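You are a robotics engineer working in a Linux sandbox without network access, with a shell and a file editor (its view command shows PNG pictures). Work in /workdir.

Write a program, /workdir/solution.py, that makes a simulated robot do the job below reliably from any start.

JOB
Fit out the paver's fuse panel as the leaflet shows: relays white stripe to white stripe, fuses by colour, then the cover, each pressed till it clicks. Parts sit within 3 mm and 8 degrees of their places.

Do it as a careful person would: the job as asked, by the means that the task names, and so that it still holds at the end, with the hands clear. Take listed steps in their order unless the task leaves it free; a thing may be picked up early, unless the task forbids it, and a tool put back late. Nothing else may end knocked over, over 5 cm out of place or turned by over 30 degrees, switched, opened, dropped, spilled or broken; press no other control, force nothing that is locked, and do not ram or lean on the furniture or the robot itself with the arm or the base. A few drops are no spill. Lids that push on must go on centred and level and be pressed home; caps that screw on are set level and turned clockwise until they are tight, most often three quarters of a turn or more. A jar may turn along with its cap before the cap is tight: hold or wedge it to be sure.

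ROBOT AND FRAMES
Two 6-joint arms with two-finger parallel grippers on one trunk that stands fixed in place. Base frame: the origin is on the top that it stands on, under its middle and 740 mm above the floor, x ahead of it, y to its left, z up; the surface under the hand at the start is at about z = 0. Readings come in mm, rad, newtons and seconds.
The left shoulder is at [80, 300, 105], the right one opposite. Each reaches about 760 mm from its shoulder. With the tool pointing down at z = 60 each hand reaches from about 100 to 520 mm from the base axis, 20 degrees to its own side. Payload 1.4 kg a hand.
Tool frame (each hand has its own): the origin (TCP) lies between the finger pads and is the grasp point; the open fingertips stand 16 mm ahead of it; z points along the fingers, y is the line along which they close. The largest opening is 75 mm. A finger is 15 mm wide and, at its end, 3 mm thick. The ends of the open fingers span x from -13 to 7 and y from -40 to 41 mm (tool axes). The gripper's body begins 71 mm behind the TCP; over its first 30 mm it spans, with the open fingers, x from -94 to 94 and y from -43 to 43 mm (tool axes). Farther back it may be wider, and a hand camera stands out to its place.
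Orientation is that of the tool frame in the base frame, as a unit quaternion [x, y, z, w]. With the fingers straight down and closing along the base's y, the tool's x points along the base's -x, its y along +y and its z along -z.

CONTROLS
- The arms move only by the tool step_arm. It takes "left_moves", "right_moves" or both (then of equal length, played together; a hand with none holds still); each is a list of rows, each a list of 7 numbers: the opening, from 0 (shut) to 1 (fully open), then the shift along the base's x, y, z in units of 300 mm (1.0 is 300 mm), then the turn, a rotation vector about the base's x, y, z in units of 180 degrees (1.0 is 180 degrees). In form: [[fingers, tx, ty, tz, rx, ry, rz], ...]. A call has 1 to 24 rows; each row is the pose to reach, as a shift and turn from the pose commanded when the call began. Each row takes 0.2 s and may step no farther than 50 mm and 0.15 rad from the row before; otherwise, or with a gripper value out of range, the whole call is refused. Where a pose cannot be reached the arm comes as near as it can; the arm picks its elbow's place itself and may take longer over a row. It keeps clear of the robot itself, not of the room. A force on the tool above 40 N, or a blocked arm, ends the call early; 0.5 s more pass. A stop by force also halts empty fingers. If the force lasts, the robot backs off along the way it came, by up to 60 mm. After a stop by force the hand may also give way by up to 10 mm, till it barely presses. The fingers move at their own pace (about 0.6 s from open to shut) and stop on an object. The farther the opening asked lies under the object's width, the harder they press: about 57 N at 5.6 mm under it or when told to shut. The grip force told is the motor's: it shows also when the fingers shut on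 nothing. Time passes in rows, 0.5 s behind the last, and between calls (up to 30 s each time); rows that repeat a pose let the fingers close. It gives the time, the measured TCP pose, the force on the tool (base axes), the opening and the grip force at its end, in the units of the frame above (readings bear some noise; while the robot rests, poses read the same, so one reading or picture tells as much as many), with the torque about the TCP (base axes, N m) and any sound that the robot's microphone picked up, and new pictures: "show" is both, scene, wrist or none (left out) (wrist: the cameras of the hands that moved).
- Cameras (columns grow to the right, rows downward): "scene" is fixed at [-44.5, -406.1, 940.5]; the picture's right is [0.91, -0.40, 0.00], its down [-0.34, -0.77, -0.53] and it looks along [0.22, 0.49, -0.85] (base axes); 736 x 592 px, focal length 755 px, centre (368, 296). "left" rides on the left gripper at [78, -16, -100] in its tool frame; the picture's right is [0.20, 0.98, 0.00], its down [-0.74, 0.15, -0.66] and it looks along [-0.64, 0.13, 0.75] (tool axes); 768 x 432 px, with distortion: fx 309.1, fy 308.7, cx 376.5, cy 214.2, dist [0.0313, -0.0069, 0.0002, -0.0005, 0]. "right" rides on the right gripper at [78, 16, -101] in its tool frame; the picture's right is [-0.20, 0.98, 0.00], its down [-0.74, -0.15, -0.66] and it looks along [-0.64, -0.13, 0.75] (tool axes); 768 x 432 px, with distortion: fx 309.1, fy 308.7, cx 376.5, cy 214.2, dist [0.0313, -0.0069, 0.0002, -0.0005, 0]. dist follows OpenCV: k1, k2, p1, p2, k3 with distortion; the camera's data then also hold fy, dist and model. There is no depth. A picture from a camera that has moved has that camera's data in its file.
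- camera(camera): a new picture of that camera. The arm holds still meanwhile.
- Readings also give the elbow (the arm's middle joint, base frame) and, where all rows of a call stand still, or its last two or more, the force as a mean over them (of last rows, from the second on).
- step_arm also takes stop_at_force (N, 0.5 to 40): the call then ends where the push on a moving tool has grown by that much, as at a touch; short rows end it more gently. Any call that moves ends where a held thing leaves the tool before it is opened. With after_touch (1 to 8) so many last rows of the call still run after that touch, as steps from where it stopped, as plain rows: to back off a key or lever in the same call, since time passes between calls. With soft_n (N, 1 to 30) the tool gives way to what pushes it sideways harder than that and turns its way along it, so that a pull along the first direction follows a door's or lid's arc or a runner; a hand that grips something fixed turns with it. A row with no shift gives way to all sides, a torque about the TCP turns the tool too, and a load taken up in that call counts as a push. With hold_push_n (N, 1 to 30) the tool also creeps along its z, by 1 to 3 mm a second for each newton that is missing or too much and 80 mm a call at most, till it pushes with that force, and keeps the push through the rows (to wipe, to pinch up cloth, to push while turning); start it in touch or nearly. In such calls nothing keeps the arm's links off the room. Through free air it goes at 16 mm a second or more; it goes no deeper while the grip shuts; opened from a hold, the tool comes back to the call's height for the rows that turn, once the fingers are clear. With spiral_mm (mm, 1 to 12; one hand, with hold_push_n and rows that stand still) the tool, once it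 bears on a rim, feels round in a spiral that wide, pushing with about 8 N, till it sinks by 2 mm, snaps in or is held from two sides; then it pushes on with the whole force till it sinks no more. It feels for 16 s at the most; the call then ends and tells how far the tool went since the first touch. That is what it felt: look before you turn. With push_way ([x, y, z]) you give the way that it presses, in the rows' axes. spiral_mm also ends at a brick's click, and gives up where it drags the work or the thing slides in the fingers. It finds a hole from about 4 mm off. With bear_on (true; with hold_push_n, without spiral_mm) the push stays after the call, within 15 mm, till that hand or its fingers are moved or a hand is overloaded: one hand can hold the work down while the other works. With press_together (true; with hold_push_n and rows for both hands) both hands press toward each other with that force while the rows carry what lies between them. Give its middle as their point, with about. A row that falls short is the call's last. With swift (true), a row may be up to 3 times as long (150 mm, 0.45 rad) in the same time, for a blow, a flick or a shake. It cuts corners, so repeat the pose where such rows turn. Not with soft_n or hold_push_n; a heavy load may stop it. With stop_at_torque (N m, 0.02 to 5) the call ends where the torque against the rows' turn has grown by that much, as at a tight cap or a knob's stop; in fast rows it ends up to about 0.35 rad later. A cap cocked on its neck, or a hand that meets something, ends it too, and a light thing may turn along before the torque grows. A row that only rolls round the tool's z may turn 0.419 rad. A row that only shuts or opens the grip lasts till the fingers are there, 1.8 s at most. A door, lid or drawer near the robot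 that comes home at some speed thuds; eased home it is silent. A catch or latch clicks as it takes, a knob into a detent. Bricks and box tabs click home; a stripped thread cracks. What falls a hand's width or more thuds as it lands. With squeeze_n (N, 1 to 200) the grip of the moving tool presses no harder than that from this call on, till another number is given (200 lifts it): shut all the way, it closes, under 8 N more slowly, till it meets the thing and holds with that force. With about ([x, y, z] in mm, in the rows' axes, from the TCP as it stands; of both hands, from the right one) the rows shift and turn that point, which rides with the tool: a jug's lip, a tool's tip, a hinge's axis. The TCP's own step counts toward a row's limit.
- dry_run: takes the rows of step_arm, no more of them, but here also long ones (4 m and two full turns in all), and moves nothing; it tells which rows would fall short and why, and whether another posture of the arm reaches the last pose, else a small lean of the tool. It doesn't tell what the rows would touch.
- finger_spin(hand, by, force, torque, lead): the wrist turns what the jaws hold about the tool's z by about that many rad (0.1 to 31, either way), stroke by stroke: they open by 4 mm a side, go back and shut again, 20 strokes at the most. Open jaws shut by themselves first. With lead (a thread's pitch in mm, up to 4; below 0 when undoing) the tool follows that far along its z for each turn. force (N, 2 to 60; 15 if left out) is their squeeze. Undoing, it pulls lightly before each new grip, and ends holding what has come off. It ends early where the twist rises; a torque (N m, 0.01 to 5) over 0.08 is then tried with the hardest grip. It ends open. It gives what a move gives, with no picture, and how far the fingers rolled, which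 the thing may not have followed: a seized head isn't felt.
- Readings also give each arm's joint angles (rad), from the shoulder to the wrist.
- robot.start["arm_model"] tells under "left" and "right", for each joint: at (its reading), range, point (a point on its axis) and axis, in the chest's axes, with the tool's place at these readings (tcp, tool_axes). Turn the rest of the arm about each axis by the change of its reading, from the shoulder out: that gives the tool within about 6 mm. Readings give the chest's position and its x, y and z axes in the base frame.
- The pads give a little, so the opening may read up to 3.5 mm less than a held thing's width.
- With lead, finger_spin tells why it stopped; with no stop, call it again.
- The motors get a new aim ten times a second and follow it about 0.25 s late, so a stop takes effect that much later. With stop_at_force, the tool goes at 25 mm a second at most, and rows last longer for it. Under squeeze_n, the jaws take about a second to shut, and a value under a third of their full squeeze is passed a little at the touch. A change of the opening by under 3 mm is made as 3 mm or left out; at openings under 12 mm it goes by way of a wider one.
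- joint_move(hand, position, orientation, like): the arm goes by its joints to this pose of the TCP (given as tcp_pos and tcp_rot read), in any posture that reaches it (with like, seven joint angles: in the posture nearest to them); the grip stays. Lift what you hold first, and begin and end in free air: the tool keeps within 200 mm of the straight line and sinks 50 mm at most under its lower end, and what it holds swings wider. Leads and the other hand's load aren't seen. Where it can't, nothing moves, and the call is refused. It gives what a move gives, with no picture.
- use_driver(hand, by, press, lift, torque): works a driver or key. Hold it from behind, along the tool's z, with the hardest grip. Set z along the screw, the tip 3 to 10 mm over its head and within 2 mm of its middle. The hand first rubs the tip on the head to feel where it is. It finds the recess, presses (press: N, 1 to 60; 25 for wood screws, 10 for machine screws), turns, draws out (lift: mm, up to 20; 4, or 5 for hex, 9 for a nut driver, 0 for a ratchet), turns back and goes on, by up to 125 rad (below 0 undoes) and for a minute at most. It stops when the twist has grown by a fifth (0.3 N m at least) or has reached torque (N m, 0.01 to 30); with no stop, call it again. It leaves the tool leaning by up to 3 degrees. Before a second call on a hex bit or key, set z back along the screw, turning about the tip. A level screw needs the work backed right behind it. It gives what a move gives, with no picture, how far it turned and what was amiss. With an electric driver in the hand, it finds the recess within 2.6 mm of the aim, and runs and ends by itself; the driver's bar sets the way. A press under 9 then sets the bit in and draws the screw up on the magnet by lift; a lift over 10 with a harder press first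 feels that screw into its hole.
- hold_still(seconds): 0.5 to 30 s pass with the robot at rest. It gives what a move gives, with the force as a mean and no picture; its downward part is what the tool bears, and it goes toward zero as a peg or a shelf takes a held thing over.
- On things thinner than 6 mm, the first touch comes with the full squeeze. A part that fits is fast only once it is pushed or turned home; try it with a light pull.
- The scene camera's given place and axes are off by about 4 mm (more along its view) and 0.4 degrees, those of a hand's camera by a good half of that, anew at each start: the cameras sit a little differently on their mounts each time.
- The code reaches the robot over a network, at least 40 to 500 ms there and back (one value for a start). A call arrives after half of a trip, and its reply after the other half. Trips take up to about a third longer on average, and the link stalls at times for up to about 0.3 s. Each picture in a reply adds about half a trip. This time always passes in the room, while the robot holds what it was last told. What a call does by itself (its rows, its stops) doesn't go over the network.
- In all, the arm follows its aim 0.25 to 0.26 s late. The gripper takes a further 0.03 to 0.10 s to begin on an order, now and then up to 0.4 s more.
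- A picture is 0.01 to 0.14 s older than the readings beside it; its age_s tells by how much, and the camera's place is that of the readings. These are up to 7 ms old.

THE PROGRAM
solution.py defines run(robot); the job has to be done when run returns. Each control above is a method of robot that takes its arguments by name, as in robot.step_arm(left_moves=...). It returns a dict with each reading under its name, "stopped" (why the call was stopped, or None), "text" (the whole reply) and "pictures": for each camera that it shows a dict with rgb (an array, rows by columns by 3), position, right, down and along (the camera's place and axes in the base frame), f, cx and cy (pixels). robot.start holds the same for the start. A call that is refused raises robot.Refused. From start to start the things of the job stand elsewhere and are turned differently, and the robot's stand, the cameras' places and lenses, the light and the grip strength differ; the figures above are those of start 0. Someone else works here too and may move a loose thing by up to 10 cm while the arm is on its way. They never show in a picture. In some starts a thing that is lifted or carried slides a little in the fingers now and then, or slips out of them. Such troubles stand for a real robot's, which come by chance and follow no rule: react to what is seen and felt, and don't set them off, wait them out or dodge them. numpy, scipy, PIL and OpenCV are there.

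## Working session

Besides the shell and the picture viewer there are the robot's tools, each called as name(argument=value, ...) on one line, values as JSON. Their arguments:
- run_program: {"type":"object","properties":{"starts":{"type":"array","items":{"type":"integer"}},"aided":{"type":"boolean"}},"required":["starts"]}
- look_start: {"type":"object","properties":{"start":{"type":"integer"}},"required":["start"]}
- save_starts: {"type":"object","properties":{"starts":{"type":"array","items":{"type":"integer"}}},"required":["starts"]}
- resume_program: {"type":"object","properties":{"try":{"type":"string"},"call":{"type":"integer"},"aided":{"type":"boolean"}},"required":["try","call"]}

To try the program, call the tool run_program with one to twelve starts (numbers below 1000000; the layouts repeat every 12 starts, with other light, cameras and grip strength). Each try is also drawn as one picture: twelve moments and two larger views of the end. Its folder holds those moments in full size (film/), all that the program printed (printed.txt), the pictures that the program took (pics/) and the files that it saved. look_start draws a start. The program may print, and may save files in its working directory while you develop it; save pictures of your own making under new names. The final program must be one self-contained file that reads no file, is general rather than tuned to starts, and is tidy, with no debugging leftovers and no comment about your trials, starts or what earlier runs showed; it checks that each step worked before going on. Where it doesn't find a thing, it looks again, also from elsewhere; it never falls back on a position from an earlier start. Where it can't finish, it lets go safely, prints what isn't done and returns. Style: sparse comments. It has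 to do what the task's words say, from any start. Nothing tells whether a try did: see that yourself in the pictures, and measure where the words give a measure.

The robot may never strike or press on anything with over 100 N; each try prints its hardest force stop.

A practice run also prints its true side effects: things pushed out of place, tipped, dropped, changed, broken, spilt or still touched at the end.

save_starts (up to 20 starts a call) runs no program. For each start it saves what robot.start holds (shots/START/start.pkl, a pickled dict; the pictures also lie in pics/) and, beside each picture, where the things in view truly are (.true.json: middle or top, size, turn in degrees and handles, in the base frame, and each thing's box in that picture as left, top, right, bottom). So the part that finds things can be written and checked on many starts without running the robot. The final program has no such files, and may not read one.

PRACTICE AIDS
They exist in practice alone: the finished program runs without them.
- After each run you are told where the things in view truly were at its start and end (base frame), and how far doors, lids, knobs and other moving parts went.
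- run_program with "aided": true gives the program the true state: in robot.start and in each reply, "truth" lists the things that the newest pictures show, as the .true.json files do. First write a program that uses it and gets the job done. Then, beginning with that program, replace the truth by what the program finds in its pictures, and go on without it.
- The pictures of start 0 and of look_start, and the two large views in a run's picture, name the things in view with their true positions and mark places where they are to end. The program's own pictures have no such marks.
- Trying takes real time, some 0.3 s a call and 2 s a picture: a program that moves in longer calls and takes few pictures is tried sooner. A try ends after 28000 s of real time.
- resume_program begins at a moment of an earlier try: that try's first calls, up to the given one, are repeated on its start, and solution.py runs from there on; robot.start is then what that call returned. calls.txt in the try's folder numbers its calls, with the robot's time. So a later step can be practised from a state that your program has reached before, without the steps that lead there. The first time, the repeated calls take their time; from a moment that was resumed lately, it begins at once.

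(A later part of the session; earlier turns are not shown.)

```bash
cd /workdir; cat src/e_fit.py src/f_parts.py
```

```text
# ---------------------------------------------------------------- shapes in pictures

def ramp(value, none, full):
    return np.clip((value - none) / (full - none), 0, 1)


def paint_masks(view, window=np.s_[:, :]):
    """For each paint, a function that tells how much each pixel looks like it."""
    def tints(rgb):
        r, g, b = np.moveaxis(np.log(rgb.astype(np.float32) + 4), -1, 0)
        return r - g, b - g, g, .55 * r + .28 * g - .83 * b, .83 * r - 1.38 * g + .55 * b

    _, _, light, warm, off = tints(view.rgb[::6, ::6])
    wood = (warm > .12) & (warm < .6) & (np.abs(off + .03) < .1) & (light > 3.9)
    usual = [np.median(v[wood]) if wood.sum() > 200 else d for v, d in ((light, 4.75), (warm, .27), (off, -.03))]
    red, blue, light, warm, off = tints(cv2.GaussianBlur(view.rgb[window], (0, 0), .8))
    light, warm, off = light - usual[0], warm - usual[1], off - usual[2]
    neutral = ramp(warm, -.08, -.18) * ramp(np.abs(off), .16, .1) * ramp(blue, .36, .26)
    return dict(
        red=lambda: ramp(red, .5, .7) * ramp(blue, -.55, -.38),
        orange=lambda: ramp(red, .36, .48) * ramp(blue, -.45, -.62),
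        yellow=lambda: ramp(blue, -.52, -.72) * ramp(np.abs(red - .14), .26, .16),
        green=lambda: ramp(red, -.18, -.38) * ramp(blue, 0, -.16),
        blue=lambda: ramp(blue, .34, .5),
        brown=lambda: ramp(off, .045, .1) * ramp(off, .42, .3) * ramp(warm, .7, .45),
        grey=lambda: neutral * ramp(light, -.95, -.65),
        brass=lambda: ramp(warm + .3 * np.maximum(light, 0), .13, .27) * ramp(np.abs(off + .12), .22, .15),
        steel=lambda: ramp(warm, -.02, -.14) * ramp(np.abs(off), .2, .12) * ramp(blue, .36, .26),
        pale=lambda: ramp(warm, -.02, -.12) * ramp(np.abs(off), .16, .1) * ramp(light, -.05, .2),
        dark=lambda: ramp(warm, -.05, -.15) * ramp(np.abs(off), .2, .12) * ramp(light, .35, 0),
        ink=lambda: light,
        slit=lambda: -light)


def outline(points, front, back, pace):
    """The edges round a face as (from, to, its normal, the next face's normal), cut into short runs."""
    points = np.array(points, float)
    if np.cross(points[1] - points[0], points[2] - points[1]) @ front < 0:
        points = points[::-1]
    edges = []
    for a, b in zip(points, np.roll(points, -1, 0)):
        stops = np.linspace(a, b, math.ceil(norm(b - a) / pace) + 1)
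        beyond = unit(np.cross(b - a, front)) if back is None else back
        edges += [(c, d, front, beyond) for c, d in zip(stops, stops[1:])]
    return edges


def face(lo, hi, axis, level):
    points = corners(np.delete(lo, axis), np.delete(hi, axis))[[0, 1, 3, 2]]
    return np.insert(points, axis, level, axis=1)


def solid(lo, hi, pace):
    faces = [(face(lo, hi, k, end[k]), way * np.eye(3)[k]) for k in range(3) for way, end in ((-1, lo), (1, hi))]
    return [e for points, normal in faces for e in outline(points, normal, None, pace) if tuple(e[2]) > tuple(e[3])]


def plate(lo, hi, pace, sides=2):
    """A rectangle that shows from both sides, or is printed on a top face."""
    axis = int(np.argmin(np.subtract(hi, lo)))
    return outline(face(lo, hi, axis, lo[axis]), np.eye(3)[axis], np.eye(3)[axis] * (1 - sides), pace)


class Shape:
    """A box-like body with its edges by paint; the body's own paint is None."""

    def __init__(self, lo, hi, pace, extras=(), bottom=None):
        pieces = [(None, 1., solid(lo, hi, pace)), *extras]
        self.lo, self.hi = np.array(lo, float), np.array(hi, float)
        self.middle, self.half = (self.lo + self.hi) / 2, (self.hi - self.lo) / 2
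        self.bottom = lo[2] if bottom is None else bottom
        self.paints = [paint for paint, _, _ in pieces]
        self.ends = np.cumsum([0] + [len(edges) for _, _, edges in pieces])
        self.weight = np.concatenate([np.full(len(edges), weight) for _, weight, edges in pieces])
        self.a, self.b, self.front, self.back = map(np.array, zip(*[e for _, _, edges in pieces for e in edges]))
        self.inside = self.middle + self.half * np.vstack([corners((-.7,) * 3, (.7,) * 3), .6 * np.eye(3), -.6 * np.eye(3)])
        self.radius = norm(self.a - self.middle, axis=1).max()
        self.foot = np.array([lo[0], lo[1], self.bottom])
        self.hull = np.unique([edge[0] for edge in solid(self.foot, hi, 3 * pace)] + list(corners(self.foot, hi)), axis=0)


class Evidence:
    """What one view shows round a point, made ready to rate poses of a shape."""

    def __init__(self, view, shape, colour, point, slack=15., floor=-50.):
        self.view, self.shape, self.colour, self.floor = view, shape, colour, floor
        self.scale = view.f[0] / max(norm(point - view.pose[:3, 3]), 60.)
        reach = shape.radius + slack
        pixels = view.project(point + corners((-reach, -reach, -min(reach, 45)), (reach, reach, min(reach, 45))))
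        self.corner = np.clip(pixels.min(0), 0, view.size - 16).astype(int)
        far = np.clip(pixels.max(0), self.corner + 16, view.size).astype(int)
        window = np.s_[self.corner[1]:far[1], self.corner[0]:far[0]]
        self.clear = (view.blind[window] == 0).astype(np.float32)
        masks = paint_masks(view, window)
        self.masks = [masks[paint or colour]().astype(np.float32) for paint in shape.paints]
        image = cv2.GaussianBlur(view.rgb[window].astype(np.float32), (0, 0), .8)
        gx, gy = (cv2.Sobel(image, -1, 1 - k, k) / 8 for k in (0, 1))
        doubled = np.dstack([(gx * gx - gy * gy).sum(2), 2 * (gx * gy).sum(2)])
        peak = cv2.dilate(norm(doubled, axis=2), np.ones((5, 5))) + (2 + .025 * image.mean(2)) ** 2
        self.edges = doubled * (self.clear / peak)[..., None]
        self.fields = {}

    def field(self, blur):
        """Per paint: edge directions and the slope of its mask, softened to reach about `blur` mm."""
        if blur not in self.fields:
            sigma = max(blur * self.scale, .5)
            gain = math.hypot(sigma, 1.) * self.clear[..., None]
            edges = cv2.GaussianBlur(self.edges, (0, 0), sigma)
            soft = [cv2.GaussianBlur(mask, (0, 0), sigma) for mask in self.masks]
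            self.fields[blur] = [np.dstack([edges, cv2.Sobel(m, -1, 1, 0) * .3, cv2.Sobel(m, -1, 0, 1) * .3]) * gain
                                 for m in soft], np.dstack([(soft[0] - .5) * self.clear, self.clear])
        return self.fields[blur]

    def rate(self, poses, blur):
        """For each pose: outline matched and outline in view (mm), and how the body's inside agrees."""
        shape, view, (fields, body) = self.shape, self.view, self.field(blur)
        R, p = poses[:, :3, :3], poses[:, None, :3, 3]
        eye = (view.pose[:3, 3] - p) @ R
        middles = (shape.a + shape.b) / 2
        sight = unit(eye - middles)
        facing = np.array([(sight * normal).sum(-1) for normal in (shape.front, shape.back)])
        front, back = facing > 0
        distinct = np.where(front & back, ramp(facing.min(0) * shape.half.min(), .3, 1.2), 1)
        a, b, inside = (points @ R.transpose(0, 2, 1) + p for points in (shape.a, shape.b, shape.inside))
        shown = (front | back) & (a[..., 2] + b[..., 2] > 2 * self.floor)
        extra = np.s_[:, shape.ends[1]:]
        shown[extra] &= ~pierces(eye - shape.middle, middles[None][extra] - shape.middle, shape.half - .3)
        a, b = view.project(a), view.project(b)
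        at, way = (a + b) / 2 - self.corner, unit(b - a)
        seen = np.hstack([view.sample(at[:, i:j], field) for field, i, j in zip(fields, shape.ends, shape.ends[1:])])
        x, y = way[..., 0], way[..., 1]
        match = (seen[..., 0] * (y * y - x * x) - seen[..., 1] * 2 * x * y
                 + .6 * (seen[..., 2] * y - seen[..., 3] * x) * (1. * front - back))
        length = norm(np.cross(shape.b - shape.a, sight), axis=-1) * shown * distinct * shape.weight
        filled = view.sample(view.project(inside) - self.corner, body)
        return (length * match).sum(1), (length * view.sample(at, self.clear)).sum(1), filled.mean(1)


def rating(evidence, poses, blur):
    total = np.zeros(len(poses))
    for part in np.array_split(np.arange(len(poses)), len(poses) // 400 + 1):
        for one in evidence:
            matched, _, filled = one.rate(poses[part], blur)
            total[part] += min(one.scale, 1.6) * (matched + (2 + min(blur, 2.)) * min(one.shape.radius, 40.) * filled[:, 0])
    return total


def quality(evidence, pose):
    """The share of the outline that is found, of the body that has its paint, and that is in view."""
    matched, length, filled = (sum(np.array(v) * min(one.scale, 1.6) for v, one in zip(column, evidence))[0]
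                               for column in zip(*[one.rate(pose[None], .6) for one in evidence]))
    weight = sum(min(one.scale, 1.6) for one in evidence)
    return matched / max(length, 1.), filled[0] / max(filled[1], 1e-3) + .5, filled[1] / weight


def varied(pose, pivot, axes, steps):
    """The pose shifted (mm) and turned (degrees) about one of its points by each step."""
    turns = Rotation.from_rotvec(np.radians(steps[:, 3:]) @ axes.T).as_matrix()
    out = np.tile(np.eye(4), (len(steps), 1, 1))
    out[:, :3, :3] = turns @ pose[:3, :3]
    out[:, :3, 3] = apply(pose, pivot) + steps[:, :3] @ axes.T - out[:, :3, :3] @ pivot
    return out


def refine(evidence, pose, spread, blurs=(2., 1., .4), axes=np.eye(3), hold=.3):
    """The best pose near a given one, and its rating; `spread` tells how free it is each way."""
    rng, pivot, spread = np.random.default_rng(0), evidence[0].shape.middle, np.array(spread, float)
    count = 14 * np.count_nonzero(spread)
    weights = np.log(count // 4 + .5) - np.log(np.arange(count // 4) + 1)
    weights /= weights.sum()
    mean, cover = np.zeros(6), np.eye(6)
    for blur in blurs:
        for _ in range(5):
            draws = rng.normal(size=(count // 2, 6)) @ np.linalg.cholesky(cover).T
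            draws = np.vstack([draws, -draws])
            tried = (mean + draws) * (spread > 0)
            rates = rating(evidence, varied(pose, pivot, axes, tried * spread), blur) - hold * (tried ** 2).sum(1)
            best = draws[np.argsort(-rates)[:len(weights)]] * (spread > 0)
            mean, cover = mean + weights @ best, .25 * cover + .8 * best.T * weights @ best + 1e-6 * np.eye(6)
    pose = varied(pose, pivot, axes, mean[None] * spread)
    return pose[0], rating(evidence, pose, blurs[-1])[0]


def best_seeds(evidence, seeds, count, blur):
    """The likeliest poses among the seeds, no two of them alike."""
    shape, chosen = evidence[0].shape, []
    seeds = seeds[np.argsort(-rating(evidence, seeds, blur))]
    while len(seeds) and len(chosen) < count:
        chosen.append(seeds[0])
        apart = (seeds - seeds[0])[:, :3] @ np.c_[corners(shape.lo, shape.hi), np.ones(8)].T
        seeds = seeds[norm(apart, axis=1).max(1) > 12]
    return chosen


# ---------------------------------------------------------------- the parts
# A part's frame: the middle of its head, z up when it is fitted, x across the panel.

def prong(x, y, half_x, half_y, top, bottom):
    edges = plate((x - half_x, y - half_y, bottom), (x + half_x, y + half_y, top), 4.5)
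    return [e for e in edges if min(e[0][2], e[1][2]) < top - .1]


FUSE = Shape((-14.3, -3.7, -21.6), (14.3, 3.7, 0), 6., bottom=-34.4, extras=[
    ('steel', 1.1, [e for x in (-8.2, 8.2) for e in prong(x, 0, 4.3, 0, -21.6, -34.4)])])
RELAY = Shape((-13.9, -13.9, -28), (13.9, 13.9, 0), 6., bottom=-38., extras=[
    ('brass', 1.2, [e for pin in ((-10.2, 0, 0, 3.1), (6.2, 0, 3.1, 0), (0, 8.6, 3.1, 0), (0, -8.6, 3.1, 0))
                   for e in prong(*pin, -28, -38)]),
    ('ink', 1., plate((-12.3, -10.5, 0), (-7.3, 10.5, 0), 5.5, 1))])
COVER = Shape((-29.3, -127.3, -36), (29.3, 127.3, 0), 15., extras=[
    ('yellow', 1.5, [e for y in (-96.8, 96.8) for e in plate((-22, y - 17.2, 0), (22, y + 17.2, 0), 9., 1)])])
RACK = Shape((-20.5, -114, -18), (20.5, 114, 0), 20., extras=[
    ('slit', 1., [e for y in range(-95, 96, 38) for e in plate((-13, y - .8, 0), (13, y + .8, 0), 9., 1)])])
LEAFLET = Shape((3, -212, -2), (305, 212, 0), 30.)

CUBE_TURNS = Rotation.create_group('O').as_matrix().round()
LYING = [rx(90), rx(-90), ry(90), ry(-90)]
RESTS = {FUSE: [rx(90), rx(-90)], RELAY: [np.eye(3), *LYING, rx(180)], COVER: [np.eye(3)]}
NAMES = {FUSE: 'fuse', RELAY: 'relay', COVER: 'cover'}
SEATED = {FUSE: 58., RELAY: 54., COVER: 64.}


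def resting(shape, R, x, y):
    """The pose on the table of a part so turned, with the middle of its body over (x, y)."""
    low = (shape.hull @ R[2]).min() - .4 * (shape is FUSE)
    return frame(R, (x - R[0] @ shape.middle, y - R[1] @ shape.middle, -low))


def nearest_rest(shape, pose):
    rest = max(RESTS[shape], key=lambda R: R[2] @ pose[2, :3])
    return resting(shape, rz(heading((pose[:3, :3] @ rest.T)[:, 0])) @ rest, *apply(pose, shape.middle)[:2])


def apart(shape, A, B):
    """How far the body's corners lie from each other in two poses."""
    points = corners(shape.lo, shape.hi)
    return norm(apply(A, points) - apply(B, points), axis=1).max()


class Part:
    """Its pose is known on the table or in the panel; in a hand, `held` is its pose in the tool's frame."""

    def __init__(self, shape, colour, y=0.):
        self.shape, self.colour = shape, colour
        self.name = NAMES[shape] if shape is COVER else f'{colour} {NAMES[shape]}'
        self.seats = [frame(rz(a), (0, y, SEATED[shape])) for a in ((0,) if shape is RELAY else (0, 180))]
        self.pose = self.held = self.near = None
        self.fitted = False
        self.failures = []

    def place(self, pose):
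        """A fuse that stands has its blades down, out of sight."""
        if pose is not None and self.shape is FUSE and pose[2, 2] < -.8:
            pose = pose @ frame(rx(180), 2 * FUSE.middle)
        self.pose = pose

    def middle(self):
        return apply(self.pose, self.shape.middle)

    def boxes(self):
        return [] if self.pose is None else [box(self.pose, self.shape.foot, self.shape.hi + .3)]


def turned(shape, pose):
    """The pose with the body turned in place by every quarter turn."""
    return np.array([pose @ frame(R, shape.middle - R @ shape.middle) for R in CUBE_TURNS])


def fit_loose(evidence, point):
    """The pose of a part that lies or stands somehow near a point, and how sure its way round is."""
    shape = evidence[0].shape
    if shape is FUSE:
        tilts, yaws, levels = [rx(90), rx(60), rx(120), ry(90), np.eye(3)], range(0, 360, 18), point[2:]
    else:
        tilts, yaws, levels = [np.eye(3), rx(-90)], range(0, 360, 18), (14, 24) if point[2] < 35 else (24, 50)
    places = np.vstack([grid(point[0] + np.arange(-8, 9, 4), point[1] + np.arange(-8, 9, 4), z).reshape(-1, 3) for z in levels])
    seeds = np.array([frame(R, p - R @ shape.middle) for R in [rz(a) @ t for a in yaws for t in tilts] for p in places])
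    fits = [refine(evidence, seed, (2, 2, 2, 7, 7, 7)) for seed in best_seeds(evidence[:3], seeds, 3, 2.)]
    pose = max(fits, key=lambda fit: fit[1])[0]
    fits = [refine(evidence, seed, (1, 1, 1, 2, 2, 2), (1., .4)) for seed in best_seeds(evidence, turned(shape, pose), 4, 1.)]
    pose, rate = max(fits, key=lambda fit: fit[1])
    rival = max([r for p, r in fits if p[:3, 2] @ pose[:3, 2] < .7], default=.7 * rate)
    rest = nearest_rest(shape, pose)
    if apart(shape, rest, pose) < 5:
        rest, rest_rate = refine(evidence, rest, (1, 1, 0, 0, 0, 2), (1., .4))
        pose = rest if rest_rate > .88 * rate else pose
    return pose, 1 - rival / max(rate, 1.)


def way_round(evidence, pose):
    """The pose, or the same body turned in place where that fits the pictures clearly better."""
    shape = evidence[0].shape
    poses = np.array([T for T in turned(shape, pose) if np.abs(np.abs(pose[:3, :3].T @ T[:3, :3]) @ shape.half - shape.half).max() < 1])
    rates, now = rating(evidence, poses, .7), rating(evidence, pose[None], .7)[0]
    say('  way round', float(now), np.sort(rates)[::-1][:3].round())
    return poses[rates.argmax()] if rates.max() > 1.07 * now else pose


def fit_near(evidence, pose, pivot, axes, ranges, spread, count=3):
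    """The best pose within ranges of shifts and turns, which favours the expected one, and its rating."""
    steps = np.array(list(itertools.product(*ranges)), float)
    seeds = varied(pose, pivot, axes, steps)
    tolls = 6 * np.square(steps / np.maximum(np.abs(steps).max(0), 1e-3)).sum(1)
    rates, fits = rating(evidence, seeds, 1.2) - tolls, []
    for _ in range(count):
        k = rates.argmax()
        rates[(np.abs(steps - steps[k]) / np.repeat([5, 2.3 * max(spread[3:])], 3)).max(1) < 1] = -np.inf
        fit, rate = refine(evidence, seeds[k], spread, (1., .4, .25), axes, 1.5)
        fits.append((fit, rate - tolls[k]))
    best = max(fits, key=lambda fit: fit[1])
    flipped = way_round(evidence, best[0])
    return best if flipped is best[0] else refine(evidence, flipped, spread, (1., .4, .25), axes, 1.5)


def sight_axes(evidence, hand, held):
    """Across the line of sight to a held part, nearly along the fingers' closing, and along that line."""
    along = unit(apply(hand @ held, evidence[0].shape.middle) - evidence[0].view.pose[:3, 3])
    across = unit(np.cross(hand[:3, 1], along))
    return np.c_[across, np.cross(along, across), along]


def fit_held(evidence, hand, held, pinch, trust):
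    """How a part lies in the fingers now. One picture tells its distance badly, so that is only trusted in part."""
    shape, pose, point = evidence[0].shape, hand @ held, apply(inv(held), pinch)
    turn = min(6., 200 / shape.radius)
    near, far = (fit_near(evidence, pose, point, hand[:3, :3], [shifts, [0], shifts, [0], spaced(swing * turn, turn), [0]],
                          (1.5, .5, 1.5, .7, turn / 1.5, .7), count)
                 for shifts, swing, count in ((spaced(6, 2), 2, 3), (spaced(12, 3), 20 if shape is FUSE else 6, 6)))
    fit = far[0] if far[1] > 1.06 * near[1] else near[0]
    along = sight_axes(evidence, hand, inv(hand) @ fit)[:, 2]
    depth = (apply(fit, point) - apply(pose, point)) @ along
    return inv(hand) @ shift(*-along * (1 - trust) * np.clip(depth, -5, 5)) @ fit, quality(evidence, fit)[0]


def track_held(evidence, hand, held):
    """The same for a part that should not have moved."""
    fit, _ = refine(evidence, hand @ held, (1.5, .5, .25, .5, 1.2, .5), (1.5, .7, .3), sight_axes(evidence, hand, held), 2.5)
    return inv(hand) @ fit, quality(evidence, fit)[0]
```

```bash
cd /workdir; cat src/g_bench.py src/h_find.py
```

```text
# ---------------------------------------------------------------- looking round

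ORIGIN = np.eye(4)
TABLE = box(ORIGIN, (-3000, -3000, -500), (3000, 3000, 0))
PANEL = [box(ORIGIN, (-55, -165, -9), (55, 165, 10)), box(ORIGIN, (-29.5, -126.5, 0), (29.5, 126.5, 28)),
         box(ORIGIN, (-26, -122.5, 0), (26, 122.5, BLOCK_TOP)), box(ORIGIN, (-7, -144, 0), (7, 144, 31))]
BACK_OF_BENCH = [box(ORIGIN, (275, -1500, 0), (1500, 1500, 215)), box(ORIGIN, (412, -1500, 0), (1500, 1500, 1500))]
CLUTTER = box(ORIGIN, (-3000, -3000, 0), (3000, 3000, 45))
LEAFLET_ROOM = box(shift(55) @ frame(ry(25)), (0, -420, -50), (300, 260, 310))


class Bench:
    """What is known of the work place, and the ways to learn more."""

    def __init__(self, robot):
        self.robot = robot
        self.arms = [Arm(robot, 'left'), Arm(robot, 'right')]
        self.stand = np.eye(4)
        self.fixtures, self.unseen = [], [LEAFLET_ROOM]
        self.parts, self.views = [], []
        self.rng = np.random.default_rng(1)

    def boxes(self, without=None):
        loose = [b for part in self.parts if part is not without for b in part.boxes()]
        return [TABLE, *PANEL, *BACK_OF_BENCH, *self.fixtures, *self.unseen, *robot_boxes(self.stand), *loose]

    def other(self, arm):
        return self.arms[arm is self.arms[0]]

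    def room(self, arm):
        return Room([*self.boxes(), CLUTTER, *arm_boxes(self.other(arm))])

    def travel(self, arm, q, margin=15., **options):
        if q is None:
            raise Trouble('out of reach')
        if q is not arm.home:
            self.park(self.other(arm))
        if arm.lost:
            arm.reset()
        for share in (1, 3, .3):
            path = route(arm, q, self.room(arm), share * margin)
            with contextlib.suppress(Barred):
                if path:
                    return arm.send(arm.lead(path), wary=True, **options)
        raise Barred('there is no clear way')

    def park(self, arm):
        if np.abs(arm.q - arm.home).max() > 5:
            self.travel(arm, arm.home, hold=0)

    def look(self, arm):
        """Takes a picture, and lets the panel in it improve the arm's calibration."""
        view = arm.view()
        view.screens = arm_boxes(self.other(arm))
        self.views.append(view)
        F = arm.predict(view.q)[1]
        F = F[:3] + np.cross(F[3:].T, -view.pose[:3, 3]).T
        reach = 2.5 * np.sqrt(np.trace(F @ arm.doubt @ F.T))
        held = [box(arm.pose() @ arm.part.held, arm.part.shape.foot, arm.part.shape.hi, 2.)] if arm.part else []
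        fitted = Room([TABLE, *held] + [b for part in self.parts for b in part.boxes()])
        usable = view.sees(view.project(MARKS[:, :3])) & ~fitted.hides(view.pose[:3, 3], MARKS[:, :3])
        if reach > 25:
            panel = find_panel(view, self.stand)
            if panel is not None:
                view.pose, reach, usable = inv(panel) @ view.pose, 8., np.ones(len(MARKS), bool)
        sighting = sight_panel(view, usable, reach) if reach <= 25 and usable.sum() >= 8 else None
        if sighting is not None:
            say('sight', arm.name, 'reach', reach, gap(sighting[0] @ inv(arm.eye()), arm.pose(view.q)) * [1, 1, 1, 57, 57, 57])
            view.sighted, info = sighting
            view.weight = np.linalg.solve(np.eye(6) + info * np.repeat([.3, .0012], 3) ** 2, info)
            arm.sightings.append(view)
            arm.calibrate()
        view.pose = arm.predict(view.q)[0]
        note(pose=view.pose, q=view.q)
        return view

    def locate_panel(self):
        """Draws both hands in and finds the panel, which is the frame for all that follows."""
        views = [View(self.robot.start['pictures']['scene'])]
        for arm in self.arms:
            views.append(arm.view())
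            arm.reset()
            arm.opening = 0.
        for turn in (0, -30, -55, -10):
            for arm in self.arms:
                arm.send(arm.lead([arm.posture(turn, 200, 205, 12)]), hold=2)
            for attempt in range(2):
                panel = next((T for T in (find_panel(view, self.stand) for view in views) if T is not None), None)
                if panel is not None:
                    self.stand = self.arms[0].stand = self.arms[1].stand = inv(panel)
                    return self.choose_homes()
                views = [arm.view() for arm in self.arms] if attempt == 0 else []
        raise Trouble('the panel is nowhere to be seen')

    def choose_homes(self):
        room = Room(self.boxes())
        for arm in self.arms:
            homes = [arm.posture(65, out, height, 17) for out, height in ((290, 220), (240, 270), (190, 280))]
            arm.home = max(homes, key=lambda q: min(room.gaps(arm, q, 40).min(), 40))

    def lookouts(self, arm, count, targets, distance, margin):
        """Safe joint angles that put one of the targets in the clear part of the hand's picture."""
        room, found = self.room(arm), []
        for _ in range(60 * count):
            target = targets[self.rng.integers(len(targets))]
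            swing = heading(target - apply(arm.base(), (60, 300 * arm.side, 0)))
            yaw, pitch, roll, right, down, far = self.rng.uniform(
                (-115, -25, -25, -.6, -.5, distance[0]), (115, 35, 25, .6, -.25, distance[1]))
            T = tool(target, swing + yaw, pitch, roll) @ shift(*-apply(arm.eye(), far * unit(np.array([right, down, 1]))))
            q = arm.solve(T, 6.)
            if q is not None and room.gaps(arm, q, 40).min() > margin:
                found.append(q)
                if len(found) == count:
                    break
        return found

    def cells(self):
        """Places on the table within reach of a hand."""
        cells = grid(np.arange(-500, 200, 25), np.arange(-600, 601, 25), 12).reshape(-1, 3)
        x, y, _ = apply(inv(self.stand), cells).T
        inside = (x > -40) & (np.abs(y) < 520) & (np.hypot(x - 60, np.abs(y) - 300) < 620)
        return cells[inside & (Room(robot_boxes(self.stand)).distances(cells).min(0) > 0)]

    def coverage(self, arm, qs, cells):
        """How well each cell shows from each set of joint angles."""
        view = arm.blinkered(self.robot.start['pictures'][arm.name], 0, 12)
        screens = Room(PANEL[:3] + robot_boxes(self.stand) + arm_boxes(self.other(arm)))
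        for q in qs:
            view.pose = arm.pose(q) @ arm.eye()
            rays = view.pose[:3, 3] - cells
            shown = view.sees(view.project(cells)) & ~screens.hides(view.pose[:3, 3], cells)
            yield shown * np.minimum(1, (350 / norm(rays, axis=1)) ** 2 * (unit(rays)[:, 2] / .7) ** 2)

    def explore(self, arm, cells, need):
        """Takes pictures till the arm is calibrated and the cells on its side have been seen."""
        self.park(self.other(arm))
        own = apply(inv(self.stand), cells)[:, 1] * arm.side > -40
        qs = self.lookouts(arm, 120, cells[own], (240, 380), 30) if own.any() else []
        if len(arm.sightings) < 9:
            qs += self.lookouts(arm, 80, MARKS[:18, :3], (200, 330), 30)
        shown = list(self.coverage(arm, qs, np.vstack([MARKS[:, :3], cells])))
        noise = np.diag(np.repeat([.5, .002], 3) ** 2)

        def gain(k):
            marks, table = shown[k][:len(MARKS)], shown[k][len(MARKS):]
            value = 15 * np.minimum(table, need)[own].sum() / max(own.sum(), 1)
            if len(arm.sightings) < 9 and (marks > .6).sum() >= 16:
                F = arm.predict(qs[k])[1]
                value += 1 + .3 * np.linalg.slogdet(np.linalg.solve(noise, F @ arm.doubt @ F.T + noise))[1]
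                value += marks.sum() * (not arm.sightings)
            return value

        for _ in range(min(24, len(qs))):
            gains = np.array([gain(k) for k in range(len(qs))])
            if gains.max() < .45:
                break
            k = int(np.argmax(gains * (1 - norm(np.array(qs) - arm.q, axis=1) / 500)))
            q, table = qs.pop(k), shown.pop(k)[len(MARKS):]
            with contextlib.suppress(Trouble):
                self.travel(arm, q, 25, hold=3, show='wrist')
                self.look(arm)
                need -= np.minimum(table, need)

    def survey(self):
        cells = self.cells()
        need = np.full(len(cells), 2.)
        for arm in self.arms[::-1]:
            self.explore(arm, cells, need)
            if len(arm.sightings) < 5:
                raise Trouble('the panel shows too badly to calibrate the arms on')
        say('views', len(self.views), 'uncovered', int((need > 1).sum()), 'of', len(cells))
        true = np.array([arm.pose(arm.start)[:3, 3] for arm in self.arms])
        read = np.array([chain(arm.start, arm.side)[0][:3, 3] for arm in self.arms])
        R = rz(heading(true[0] - true[1]) - heading(read[0] - read[1]))
        self.stand = frame(R, (true.mean(0) - R @ read.mean(0)) * (1, 1, 0))
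        for view in self.views:
            view.pose = view.arm.predict(view.q)[0]

    def close_up(self, point, others, distance):
        """A picture of a point, from another side than the other views."""
        best, screens = [], Room(PANEL[:3] + robot_boxes(self.stand))
        for arm in self.arms:
            for q in self.lookouts(arm, 40, [point], (distance, distance + 90), 18):
                eye = (arm.pose(q) @ arm.eye())[:3, 3]
                if not screens.hides(eye, point[None] + 4 * UP)[0]:
                    apart = min([60.] + [angle(eye - point, view.pose[:3, 3] - point) for view in others])
                    busy = np.abs(self.other(arm).q - self.other(arm).home).max() > 5
                    value = (apart - norm(eye - point) / 4 - abs(angle(eye - point, UP) - 30) / 1.5
                             - norm(q - arm.q) / 12 - 20 * busy)
                    best.append((value, arm, q))
        if not best:
            raise Trouble('no place to look from')
        _, arm, q = max(best, key=lambda entry: entry[0])
        self.travel(arm, q, hold=3, show='wrist')
        return self.look(arm)


# ---------------------------------------------------------------- finding things

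CHART_X, CHART_Y = np.arange(-520., 270., 4.), np.arange(-640., 640., 4.)
LEVELS = (4., 14., 26., 40.)


class Finder(Bench):
    """Finds the rack, the leaflet and the parts in the pictures."""

    def screens(self, view):
        return Room(PANEL[:3] + self.fixtures + robot_boxes(self.stand) + view.screens)

    def clarity(self, view, points):
        """How well each point shows in a view; zero where it is hidden."""
        eye = view.pose[:3, 3]
        shown = ((points - eye) @ view.pose[:3, 2] > 40) & view.sees(view.project(points))
        shown[shown] = ~self.screens(view).hides(eye, points[shown])
        return shown * (250 / norm(eye - points, axis=1)) ** 2 * np.maximum(unit(eye - points)[:, 2], 0)

    def witnesses(self, views, points, count):
        """The views that show some points best, from different sides."""
        middle, chosen = points.mean(0), []
        values = np.array([self.clarity(view, points) for view in views])
        values = values.mean(1) * (values > 0).mean(1)
        while len(chosen) < count and values.max() > .02:
            chosen.append(views[int(values.argmax())])
            values *= [min(1., angle(view.pose[:3, 3] - middle, chosen[-1].pose[:3, 3] - middle) / 25) ** 2 for view in views]
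        return chosen

    def chart(self, views, paints, levels):
        """Per paint and level, a map of how well the views agree that the paint is there."""
        cells = np.array([grid(CHART_X, CHART_Y, z) for z in levels])
        total, maps = np.full(cells.shape[:3], .03), {paint: np.zeros(cells.shape[:3]) for paint in paints}
        for view in views:
            pixels, masks = view.project(cells), paint_masks(view)
            weight = view.sees(pixels) * 1.
            weight[weight > 0] = np.sqrt(self.clarity(view, cells[weight > 0]))
            total += weight
            for paint in paints:
                maps[paint] += weight * view.sample(pixels, masks[paint]().astype(np.float32))
        return {paint: (maps[paint] / total).astype(np.float32) for paint in paints}

    def find_bar(self, views, shape, colour, patches):
        """A long flat thing on the table, from a pattern of (paint, weight, half width, from, to) on its top."""
        top = -shape.lo[2]
        maps = self.chart(views, {patch[0] for patch in patches}, [top])
        offsets, found = grid(*[np.arange(-160., 161., 4.)] * 2, 0), []
        for yaw in range(0, 180, 6):
            x, y, _ = np.abs(np.moveaxis(offsets @ rz(yaw), -1, 0))
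            match = 0
            for paint, weight, half, near, far in patches:
                kernel = ((x < half) & (y >= near) & (y < far)).astype(np.float32)
                match += weight * cv2.filter2D(maps[paint][0], -1, kernel / kernel.sum())
            i, j = np.unravel_index(match.argmax(), match.shape)
            found.append((match[i, j], frame(rz(yaw), (CHART_X[i], CHART_Y[j], top))))
        pose = max(found, key=lambda entry: entry[0])[1]
        views = self.witnesses(views, apply(pose, corners(shape.lo, shape.hi) * (1, 1, 0)), 5)
        if views:
            evidence = [Evidence(view, shape, colour, apply(pose, shape.middle), 30) for view in views]
            pose = max((refine(evidence, pose @ shift(0, y), (4, 4, 0, 0, 0, 2), (3., 1.5, .5)) for y in (-12, 0, 12)),
                       key=lambda fit: fit[1])[0]
            say('bar', colour, pose[:3, 3], heading(pose[:, 0]), np.array(quality(evidence, pose)))
            if quality(evidence, pose)[0] > .3:
                return pose
        return None

    def find_fixtures(self):
        """Puts the true leaflet and rack in the place of the room that was kept free for them."""
        seeds = np.array([frame(rz(yaw), (x, y, 0)) @ frame(ry(-60))
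                          for x in range(50, 230, 15) for y in range(-300, 300, 20) for yaw in range(-35, 36, 7)])
        board = grid(np.arange(100, 201, 50), np.arange(-300, 201, 100), 60).reshape(-1, 3)
        evidence = [Evidence(view, LEAFLET, 'pale', board.mean(0), 300) for view in self.witnesses(self.views, board, 6)]
        if evidence:
            pose = max((refine(evidence, seed, (8, 12, 0, 0, 0, 4), (8., 4., 2., 1.))
                        for seed in best_seeds(evidence, seeds, 3, 10.)), key=lambda fit: fit[1])[0]
            say('leaflet', pose[:3, 3], heading(pose[:, 0]), np.array(quality(evidence, pose)))
            if quality(evidence, pose)[0] > .2:
                self.fixtures.append(box(pose, (0, -214, -160), (308, 214, 0), 3.))
                self.fixtures.append(box(pose @ frame(ry(60)), (0, -214, 0), (200, 214, 6), 3.))
                self.unseen.pop()
        pose = self.find_bar(self.views, RACK, 'pale', [('pale', 2, 20, 0, 118), ('pale', -2, 40, 0, 150)])
        if pose is not None:
            self.fixtures += [box(pose, RACK.lo, RACK.hi), box(pose, (-21, -138, -18), (21, 138, -13)),
                              box(pose, (-6, -133, -18), (6, 133, -8))]

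    def find_cover(self, part, views):
        part.pose = self.find_bar(views, COVER, 'dark', [('yellow', 1, 20, 82, 112), ('dark', .5, 26, 0, 76)])

    def judge(self, part, views, point):
        """Fits a part near a point; gives its merit, its pose and how sure its way round is."""
        views = self.witnesses(views, point + corners((-10, -10, 2), (10, 10, 8)), 4)
        if not views:
            return 0., None, 0.
        evidence = [Evidence(view, part.shape, part.colour, point) for view in views]
        pose, sure = fit_loose(evidence, point)
        outline, filled, _ = quality(evidence, pose)
        say('  fit', part.name, apply(pose, part.shape.middle), pose[:3, 2], len(views), float(outline), float(filled), float(sure))
        odd = apart(part.shape, pose, nearest_rest(part.shape, pose)) > 1
        return outline * min(1., filled / .6) * (1 - .15 * odd) * (1 - .25 * (len(views) == 1)), pose, sure

    def find_small(self, parts, views):
        """Looks for fuses and relays wherever the views agree on their colours."""
        maps = self.chart(views, {'brass'} | {part.colour for part in parts}, LEVELS)
        pins = .25 + .75 * ramp(cv2.dilate(cv2.blur(maps['brass'][1], (2, 2)), np.ones((13, 13))), .05, .3)
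        for part in parts:
            size, power = (3, 1) if part.shape is FUSE else (5, 4 if part.colour == 'grey' else 2)
            likely = np.array([(cv2.blur(level, (size, size)) - 1.2 * cv2.blur(level, (3 * size + 6,) * 2)) * (1 - z / 120)
                               for level, z in zip(maps[part.colour] ** power, LEVELS)])
            likely *= pins if part.shape is RELAY else 1
            index = np.argwhere(likely > .04)
            points = np.c_[CHART_X[index[:, 1]], CHART_Y[index[:, 2]], np.array(LEVELS)[index[:, 0]]]
            taken = PANEL + self.fixtures + robot_boxes(self.stand) + [b for other in self.parts for b in other.boxes()]
            room = Room(taken).distances(points).min(0) if len(points) else np.zeros(0)
            values = likely[tuple(index.T)] * ramp(room, -4, 3 if part.shape is FUSE else 12)
            best = (.33, None)
            for _ in range(10):
                if values.max(initial=0) < .04 or best[0] > .5:
                    break
                point = points[values.argmax()]
                say('  try', part.name, point, float(values.max()))
                merit, pose, _ = self.judge(part, views, point)
                if merit > best[0] and Room(taken).distances(apply(pose, part.shape.middle)[None]).min() > .7 * part.shape.half.min():
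                    best = merit, pose
                values[norm(points[:, :2] - point[:2], axis=1) < 22] = 0
            part.place(best[1])

    def find(self, parts, views):
        for part in parts:
            part.pose = None
            if part.shape is COVER:
                self.find_cover(part, views)
        small = [part for part in parts if part.shape is not COVER]
        if small:
            self.find_small(sorted(small, key=lambda part: part.shape is RELAY), views)
```

```bash
cd /workdir; cat src/i_plan.py
```

```text
# ---------------------------------------------------------------- planning
# A part goes to its place through grips; between two grips it is set down where the next one is easy.

PAD = np.array([-1., 0., 10.])
PINCH = np.array([-2., 0., 11.7])
BULK = np.array([(-94., 0., -71., 0.), (0., 0., -63., 0.), (78., 0., -100., 22.)])
HOVER = 45.
STAGE_COST = 1.5
GRIP_POINTS = {FUSE: [(0, 0, -3), (0, 0, -11), (0, 0, -18)], RELAY: [(0, 0, -9), (0, 0, -14)],
               COVER: [(0, 0, -14), (0, 45, -14), (0, -45, -14)]}
LEAN_LIMIT = {FUSE: 36., RELAY: 22., COVER: 10.}
USUAL_STAGES = {FUSE: 1, RELAY: 2, COVER: 1}
PIVOT_LEAN = 14.
PIVOT_GAP = 6.

Grip = collections.namedtuple('Grip', 'cost tool held span')
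Step = collections.namedtuple('Step', 'cost kind arm tool goal', defaults=(None,) * 4)
NO_WAY = Step(np.inf)


def span(shape, held):
    """The width of a held part between the fingers."""
    return (shape.hi - shape.foot)[np.abs(held[1, :3]).argmax()]


def lean(held):
    """How far a held part's pins point from along the fingers towards the camera."""
    return heading(-held[[2, 0], 2])


def grip_on(shape, pose, axis, way, pitch, point, skew=0., roll=0.):
    """The grip that closes along one of a part's axes on one of its points; its tool pose is in the part's frame."""
    closing = way * pose[:3, axis]
    T = frame(rz(heading(closing) - 90 + skew) @ rx(roll * (90 - angle(closing, UP)))) @ tool((0, 0, 0), 0, pitch)
    T = shift(*apply(pose, point)) @ T @ shift(*-PAD)
    T[2, 3] += max(0., .8 - apply(T, corners((-9, -24, 16), (6, 24, 16)))[:, 2].min())
    held = inv(T) @ pose
    R = rotation(np.cross(way * held[:3, axis], (0, 1, 0))) @ held[:3, :3]
    cost = (abs(pitch) / (40 if shape is FUSE else 150) + abs(skew) / 15 + 2. * (axis == 2)
            + min(norm(np.subtract(point, GRIP_POINTS[shape][0])) / 40, .4))
    held = frame(R, apply(held, point) * (1, 0, 1) - R @ point)
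    if (Room([box(held, shape.foot, shape.hi)]).distances(BULK[:, :3]) - BULK[:, 3]).min() < 6:
        cost = np.inf
    return Grip(cost, inv(pose) @ T, held, span(shape, held))


def closing_axes(shape, pose):
    return [axis for axis in range(3) if abs(pose[2, axis]) < .6 and (shape.hi - shape.foot)[axis] < 65]


def plain_grips(shape, pose):
    for axis, way, pitch in itertools.product(closing_axes(shape, pose), (1, -1), (0, 15, -15, 30, -30, 45, -40)):
        for point in GRIP_POINTS[shape] if axis < 2 else [(0, 0, shape.bottom / 2)]:
            yield grip_on(shape, pose, axis, way, pitch, point)


def odd_grips(shape, pose, rng):
    """A random choice of grips, for a part in a tight spot."""
    for axis, way, _ in itertools.product(closing_axes(shape, pose), (1, -1), range(150)):
        point = shape.middle + np.maximum(shape.half - 3.7, 0) * rng.uniform(-1, 1, 3) * (.6, .6, 1)
        point[axis] = (shape.hi + shape.foot)[axis] / 2
        yield grip_on(shape, pose, axis, way, rng.uniform(-42, 45), point, rng.normal(0, 7), rng.uniform())


def pivot_point(held):
    """Where a fuse turns between the pads, and how far that is from its tips."""
    depth = apply(inv(held), (.5, 0, 12.5))[2]
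    return apply(held, (0, 0, depth)), depth - FUSE.bottom


def pivot_path(held, y):
    """Tool poses that stand a fuse up by its tips against the far side of the block."""
    point, length = pivot_point(held)
    pitch, path = np.clip(lean(held) - 42, 0, 55), []
    for s in np.linspace(0, 1, 19):
        tips, tilt = np.array([29.7 - 2 * s, y, 23 + 4.5 * s]), (lean(held) - pitch) * ramp(s, .6, 0)
        path.append(tool(tips + length * ry(tilt) @ UP, 0, pitch * ramp(s, 1, .25)) @ shift(*-point))
    return path


def pivoted(held):
    """The fuse creeps outward as it swings, so that its head all but stays in place."""
    point = (held[:3, 3] + PINCH) / 2
    return shift(*point) @ frame(ry(PIVOT_LEAN - lean(held))) @ shift(*-point) @ held


class Plan:
    """Finds the next step of the easiest way to bring one part to its place."""

    def __init__(self, bench, part):
        self.arms, self.part, self.shape = bench.arms, part, part.shape
        self.rooms = {arm: Room(bench.boxes(part) + arm_boxes(other, other.home, 65.)[:1])
                      for arm, other in zip(self.arms, self.arms[::-1])}
        self.rng = np.random.default_rng(len(part.failures))
        spots = grid(np.arange(-290, 71, 30), np.arange(-440, 441, 30), 6).reshape(-1, 3)
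        self.clutter = Room(bench.boxes(part)[1:])
        self.spots = spots[self.clutter.distances(spots).min(0) > 42]
        self.memory = {}

    def strain(self, arm, T, width, hover=HOVER):
        """How awkward a pose of the tool is; infinite where it cannot be taken."""
        q = arm.solve(T)
        above = None if q is None else arm.solve(raised(T, hover))
        if above is None:
            return np.inf
        gaps = self.rooms[arm].gaps(arm, q, width)
        own = min(gaps[-1], arm.leeway(above))
        bulk = (apply(T, BULK[:, :3])[:, 2] - BULK[:, 3]).min()
        if min(gaps.min(), own, bulk - 4) < .3:
            return np.inf
        ends = min(np.minimum(a - arm.limits[:, 0], arm.limits[:, 1] - a).min() for a in (q, above))
        failures = sum(norm(gap(T, F) * (1, 1, 1, 60, 60, 60)) < 14 for who, F in self.part.failures if who is arm)
        return (1.2 * ramp(gaps[1:-1].min(), 9, 0) ** 2 + 1.8 * ramp(own, 32, 0) ** 2 + ramp(bulk, 14, 4)
                + .6 * ramp(ends, 12, 3) + .8 * ramp(q[2], 60, 28) + abs(q[4] - 90) / 250 + 1.2 * failures)

    def reach(self, arm, pose, grip):
        """The cost of taking a grip, with the tool's pose and the opening for it."""
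        best = (np.inf, None, None)
        if grip.cost < np.inf and arm.solve(pose @ grip.tool) is not None:
            for rise, spare in itertools.product((0., 1.5, 3.2), (17., 10., 5.)):
                T, width, toll = raised(pose @ grip.tool, rise), min(grip.span + spare, 75.), rise / 6 + (17 - spare) / 25
                if toll < best[0]:
                    best = min(best, (toll + self.strain(arm, T, width), T, width), key=lambda entry: entry[0])
        return best

    def insertion(self, arm, held):
        best = NO_WAY
        for seat in self.part.seats:
            T = seat @ inv(held)
            slant = angle(T[:3, 2], -UP)
            if slant < LEAN_LIMIT[self.shape] and norm(apply(inv(held), PAD)[:2]) < 20:
                cost = self.strain(arm, T, span(self.shape, held) + 7) + .8 * ramp(slant / LEAN_LIMIT[self.shape], .6, 1)
                best = min(best, Step(cost, 'insert', arm, T, seat), key=lambda step: step.cost)
        return best

    def pivot(self, arm, held):
        best = NO_WAY
        if self.shape is FUSE and abs(held[1, 0]) > .9 and 30 < lean(held) < 125 and pivot_point(held)[1] > 25:
            for y in range(-100, 101, 25):
                path = pivot_path(held, y)
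                start = shift(PIVOT_GAP) @ path[0]
                cost = max(self.strain(arm, start, 29), *(self.strain(arm, T, 29, 0) for T in path[6::6]))
                cost += abs(y - self.part.seats[0][1, 3]) / 2000 + ramp(lean(held), 95, 125)
                best = min(best, Step(cost, 'pivot', arm, start, y), key=lambda step: step.cost)
            best = best._replace(cost=best.cost + .3 + self.insertion(arm, pivoted(held)).cost)
        return best

    def regrips(self, rest, stages):
        """The grips that lead on from a resting part, the most promising first."""
        key = (rest.round(2).tobytes(), stages)
        if key not in self.memory:
            options = [(grip.cost + self.from_hand(arm, grip.held, stages).cost, arm, grip)
                       for grip in plain_grips(self.shape, resting(self.shape, rest, 0, 0)) if grip.cost < 1 for arm in self.arms]
            self.memory[key] = sorted((o for o in options if o[0] < np.inf), key=lambda o: o[0])[:8]
        return self.memory[key]

    def staging(self, arm, held, stages, choice):
        rests = [R for R in RESTS[self.shape] if angle((R @ held[:3, :3].T)[:, 2], -UP) < 56
                 and abs((R @ held[:3, :3].T)[2, 1]) < .2 and self.regrips(R, stages - 1)]
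        best, found = NO_WAY, 0
        for _ in range(200 * choice if rests and len(self.spots) else 0):
            rest, spot = rests[self.rng.integers(len(rests))], self.spots[self.rng.integers(len(self.spots))]
            pose = resting(self.shape, rz(self.rng.uniform(0, 360)) @ rest, *spot[:2])
            T = raised(pose @ inv(held), 2)
            cost = STAGE_COST + norm(spot) / 900 + self.strain(arm, T, min(span(self.shape, held) + 16, 75))
            if cost == np.inf or self.clutter.distances(apply(pose, self.shape.hull)).min() < 14:
                continue
            onward = np.inf
            for later, taker, grip in self.regrips(rest, stages - 1):
                if later < onward:
                    onward = min(onward, later + self.strain(taker, pose @ grip.tool, min(grip.span + 20, 75)))
            found += onward < np.inf
            best = min(best, Step(cost + onward, 'set_down', arm, T, pose), key=lambda step: step.cost)
            if found == choice:
                break
        return best

    def from_hand(self, arm, held, stages, choice=4):
        key = (arm.name, (held.round(2) + 0.).tobytes(), stages, choice)
        if key not in self.memory:
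            if stages == 0:
                steps = [self.insertion(arm, held), self.pivot(arm, held)]
            else:
                steps = [self.from_hand(arm, held, stages - 1, choice)]
                if steps[0].cost > STAGE_COST * stages + .5:
                    steps.append(self.staging(arm, held, stages, choice))
            self.memory[key] = min(steps, key=lambda step: step.cost)
        return self.memory[key]

    def anywhere(self, arm):
        """Puts a held part on the table, whatever may be done with it next."""
        best, held = NO_WAY, self.part.held
        for _ in range(300 if len(self.spots) else 0):
            T = tool(self.spots[self.rng.integers(len(self.spots))], *self.rng.uniform((0, -40), (360, 45)))
            T = raised(T, 1.5 - apply(T, np.vstack([apply(held, self.shape.hull), corners((-9, -30, 16), (6, 30, 16))]))[:, 2].min())
            pose = T @ held
            if self.clutter.distances(apply(pose, self.shape.hull)).min() > 14:
                cost = self.strain(arm, T, min(arm.width + 16, 75)) + apart(self.shape, pose, nearest_rest(self.shape, pose)) / 10
                best = min(best, Step(cost + norm(T[:2, 3]) / 900, 'set_down', arm, T, pose), key=lambda step: step.cost)
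        return best

    def allowed(self, arm, T):
        """Once a part has given trouble, asks the robot whether it would let a hand go to a pose near its body."""
        q, above = arm.solve(T), arm.solve(raised(T, HOVER))
        if not self.part.failures or arm.leeway(q) > 40 or norm(gap(T, arm.pose())[3:]) > 2.6:
            return True
        key = (arm.name, T.tobytes())
        if key not in self.memory:
            ways = [np.r_[a, np.sign(q - above)[1:4], b, a] for a in (1, -1) for b in (1, -1)]
            self.memory[key] = arm.may_go([*np.linspace(arm.aim, above, 8)[1:], *(q + way * arm.play.mean(0) for way in ways)])
        return self.memory[key]

    def takings(self, pose, grips):
        options = [(grip.cost + cost, arm, grip._replace(tool=inv(pose) @ T), width) for grip in grips for arm in self.arms
                   for cost, T, width in [self.reach(arm, pose, grip)] if cost < np.inf]
        return sorted(options, key=lambda option: option[0])

    def from_table(self, pose):
        options = self.takings(pose, plain_grips(self.shape, pose))
        options = [option for option in options[:60] if self.allowed(option[1], pose @ option[2].tool)]
        if not options or options[0][0] > 2:
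            odd = self.takings(pose, odd_grips(self.shape, pose, self.rng))[:60]
            options += itertools.islice((option for option in odd if self.allowed(option[1], pose @ option[2].tool)), 12)
            options.sort(key=lambda option: option[0])
        best = NO_WAY
        for stages in range(4):
            if stages <= USUAL_STAGES[self.shape] or best is NO_WAY:
                for cost, arm, grip, width in options:
                    if cost + STAGE_COST * stages + .5 * (stages > 0) < best.cost:
                        cost += self.from_hand(arm, grip.held, stages).cost
                        best = min(best, Step(cost, 'take', arm, pose @ grip.tool, (grip, width)), key=lambda step: step.cost)
        return best

    def next_step(self, arm):
        """The next step for the part, which `arm` holds if it is given."""
        if arm is None:
            return self.from_table(self.part.pose)
        for stages in (USUAL_STAGES[self.shape], 3):
            step = self.from_hand(arm, self.part.held, stages, 25)
            if step.kind:
                return step
        return self.anywhere(arm)
```

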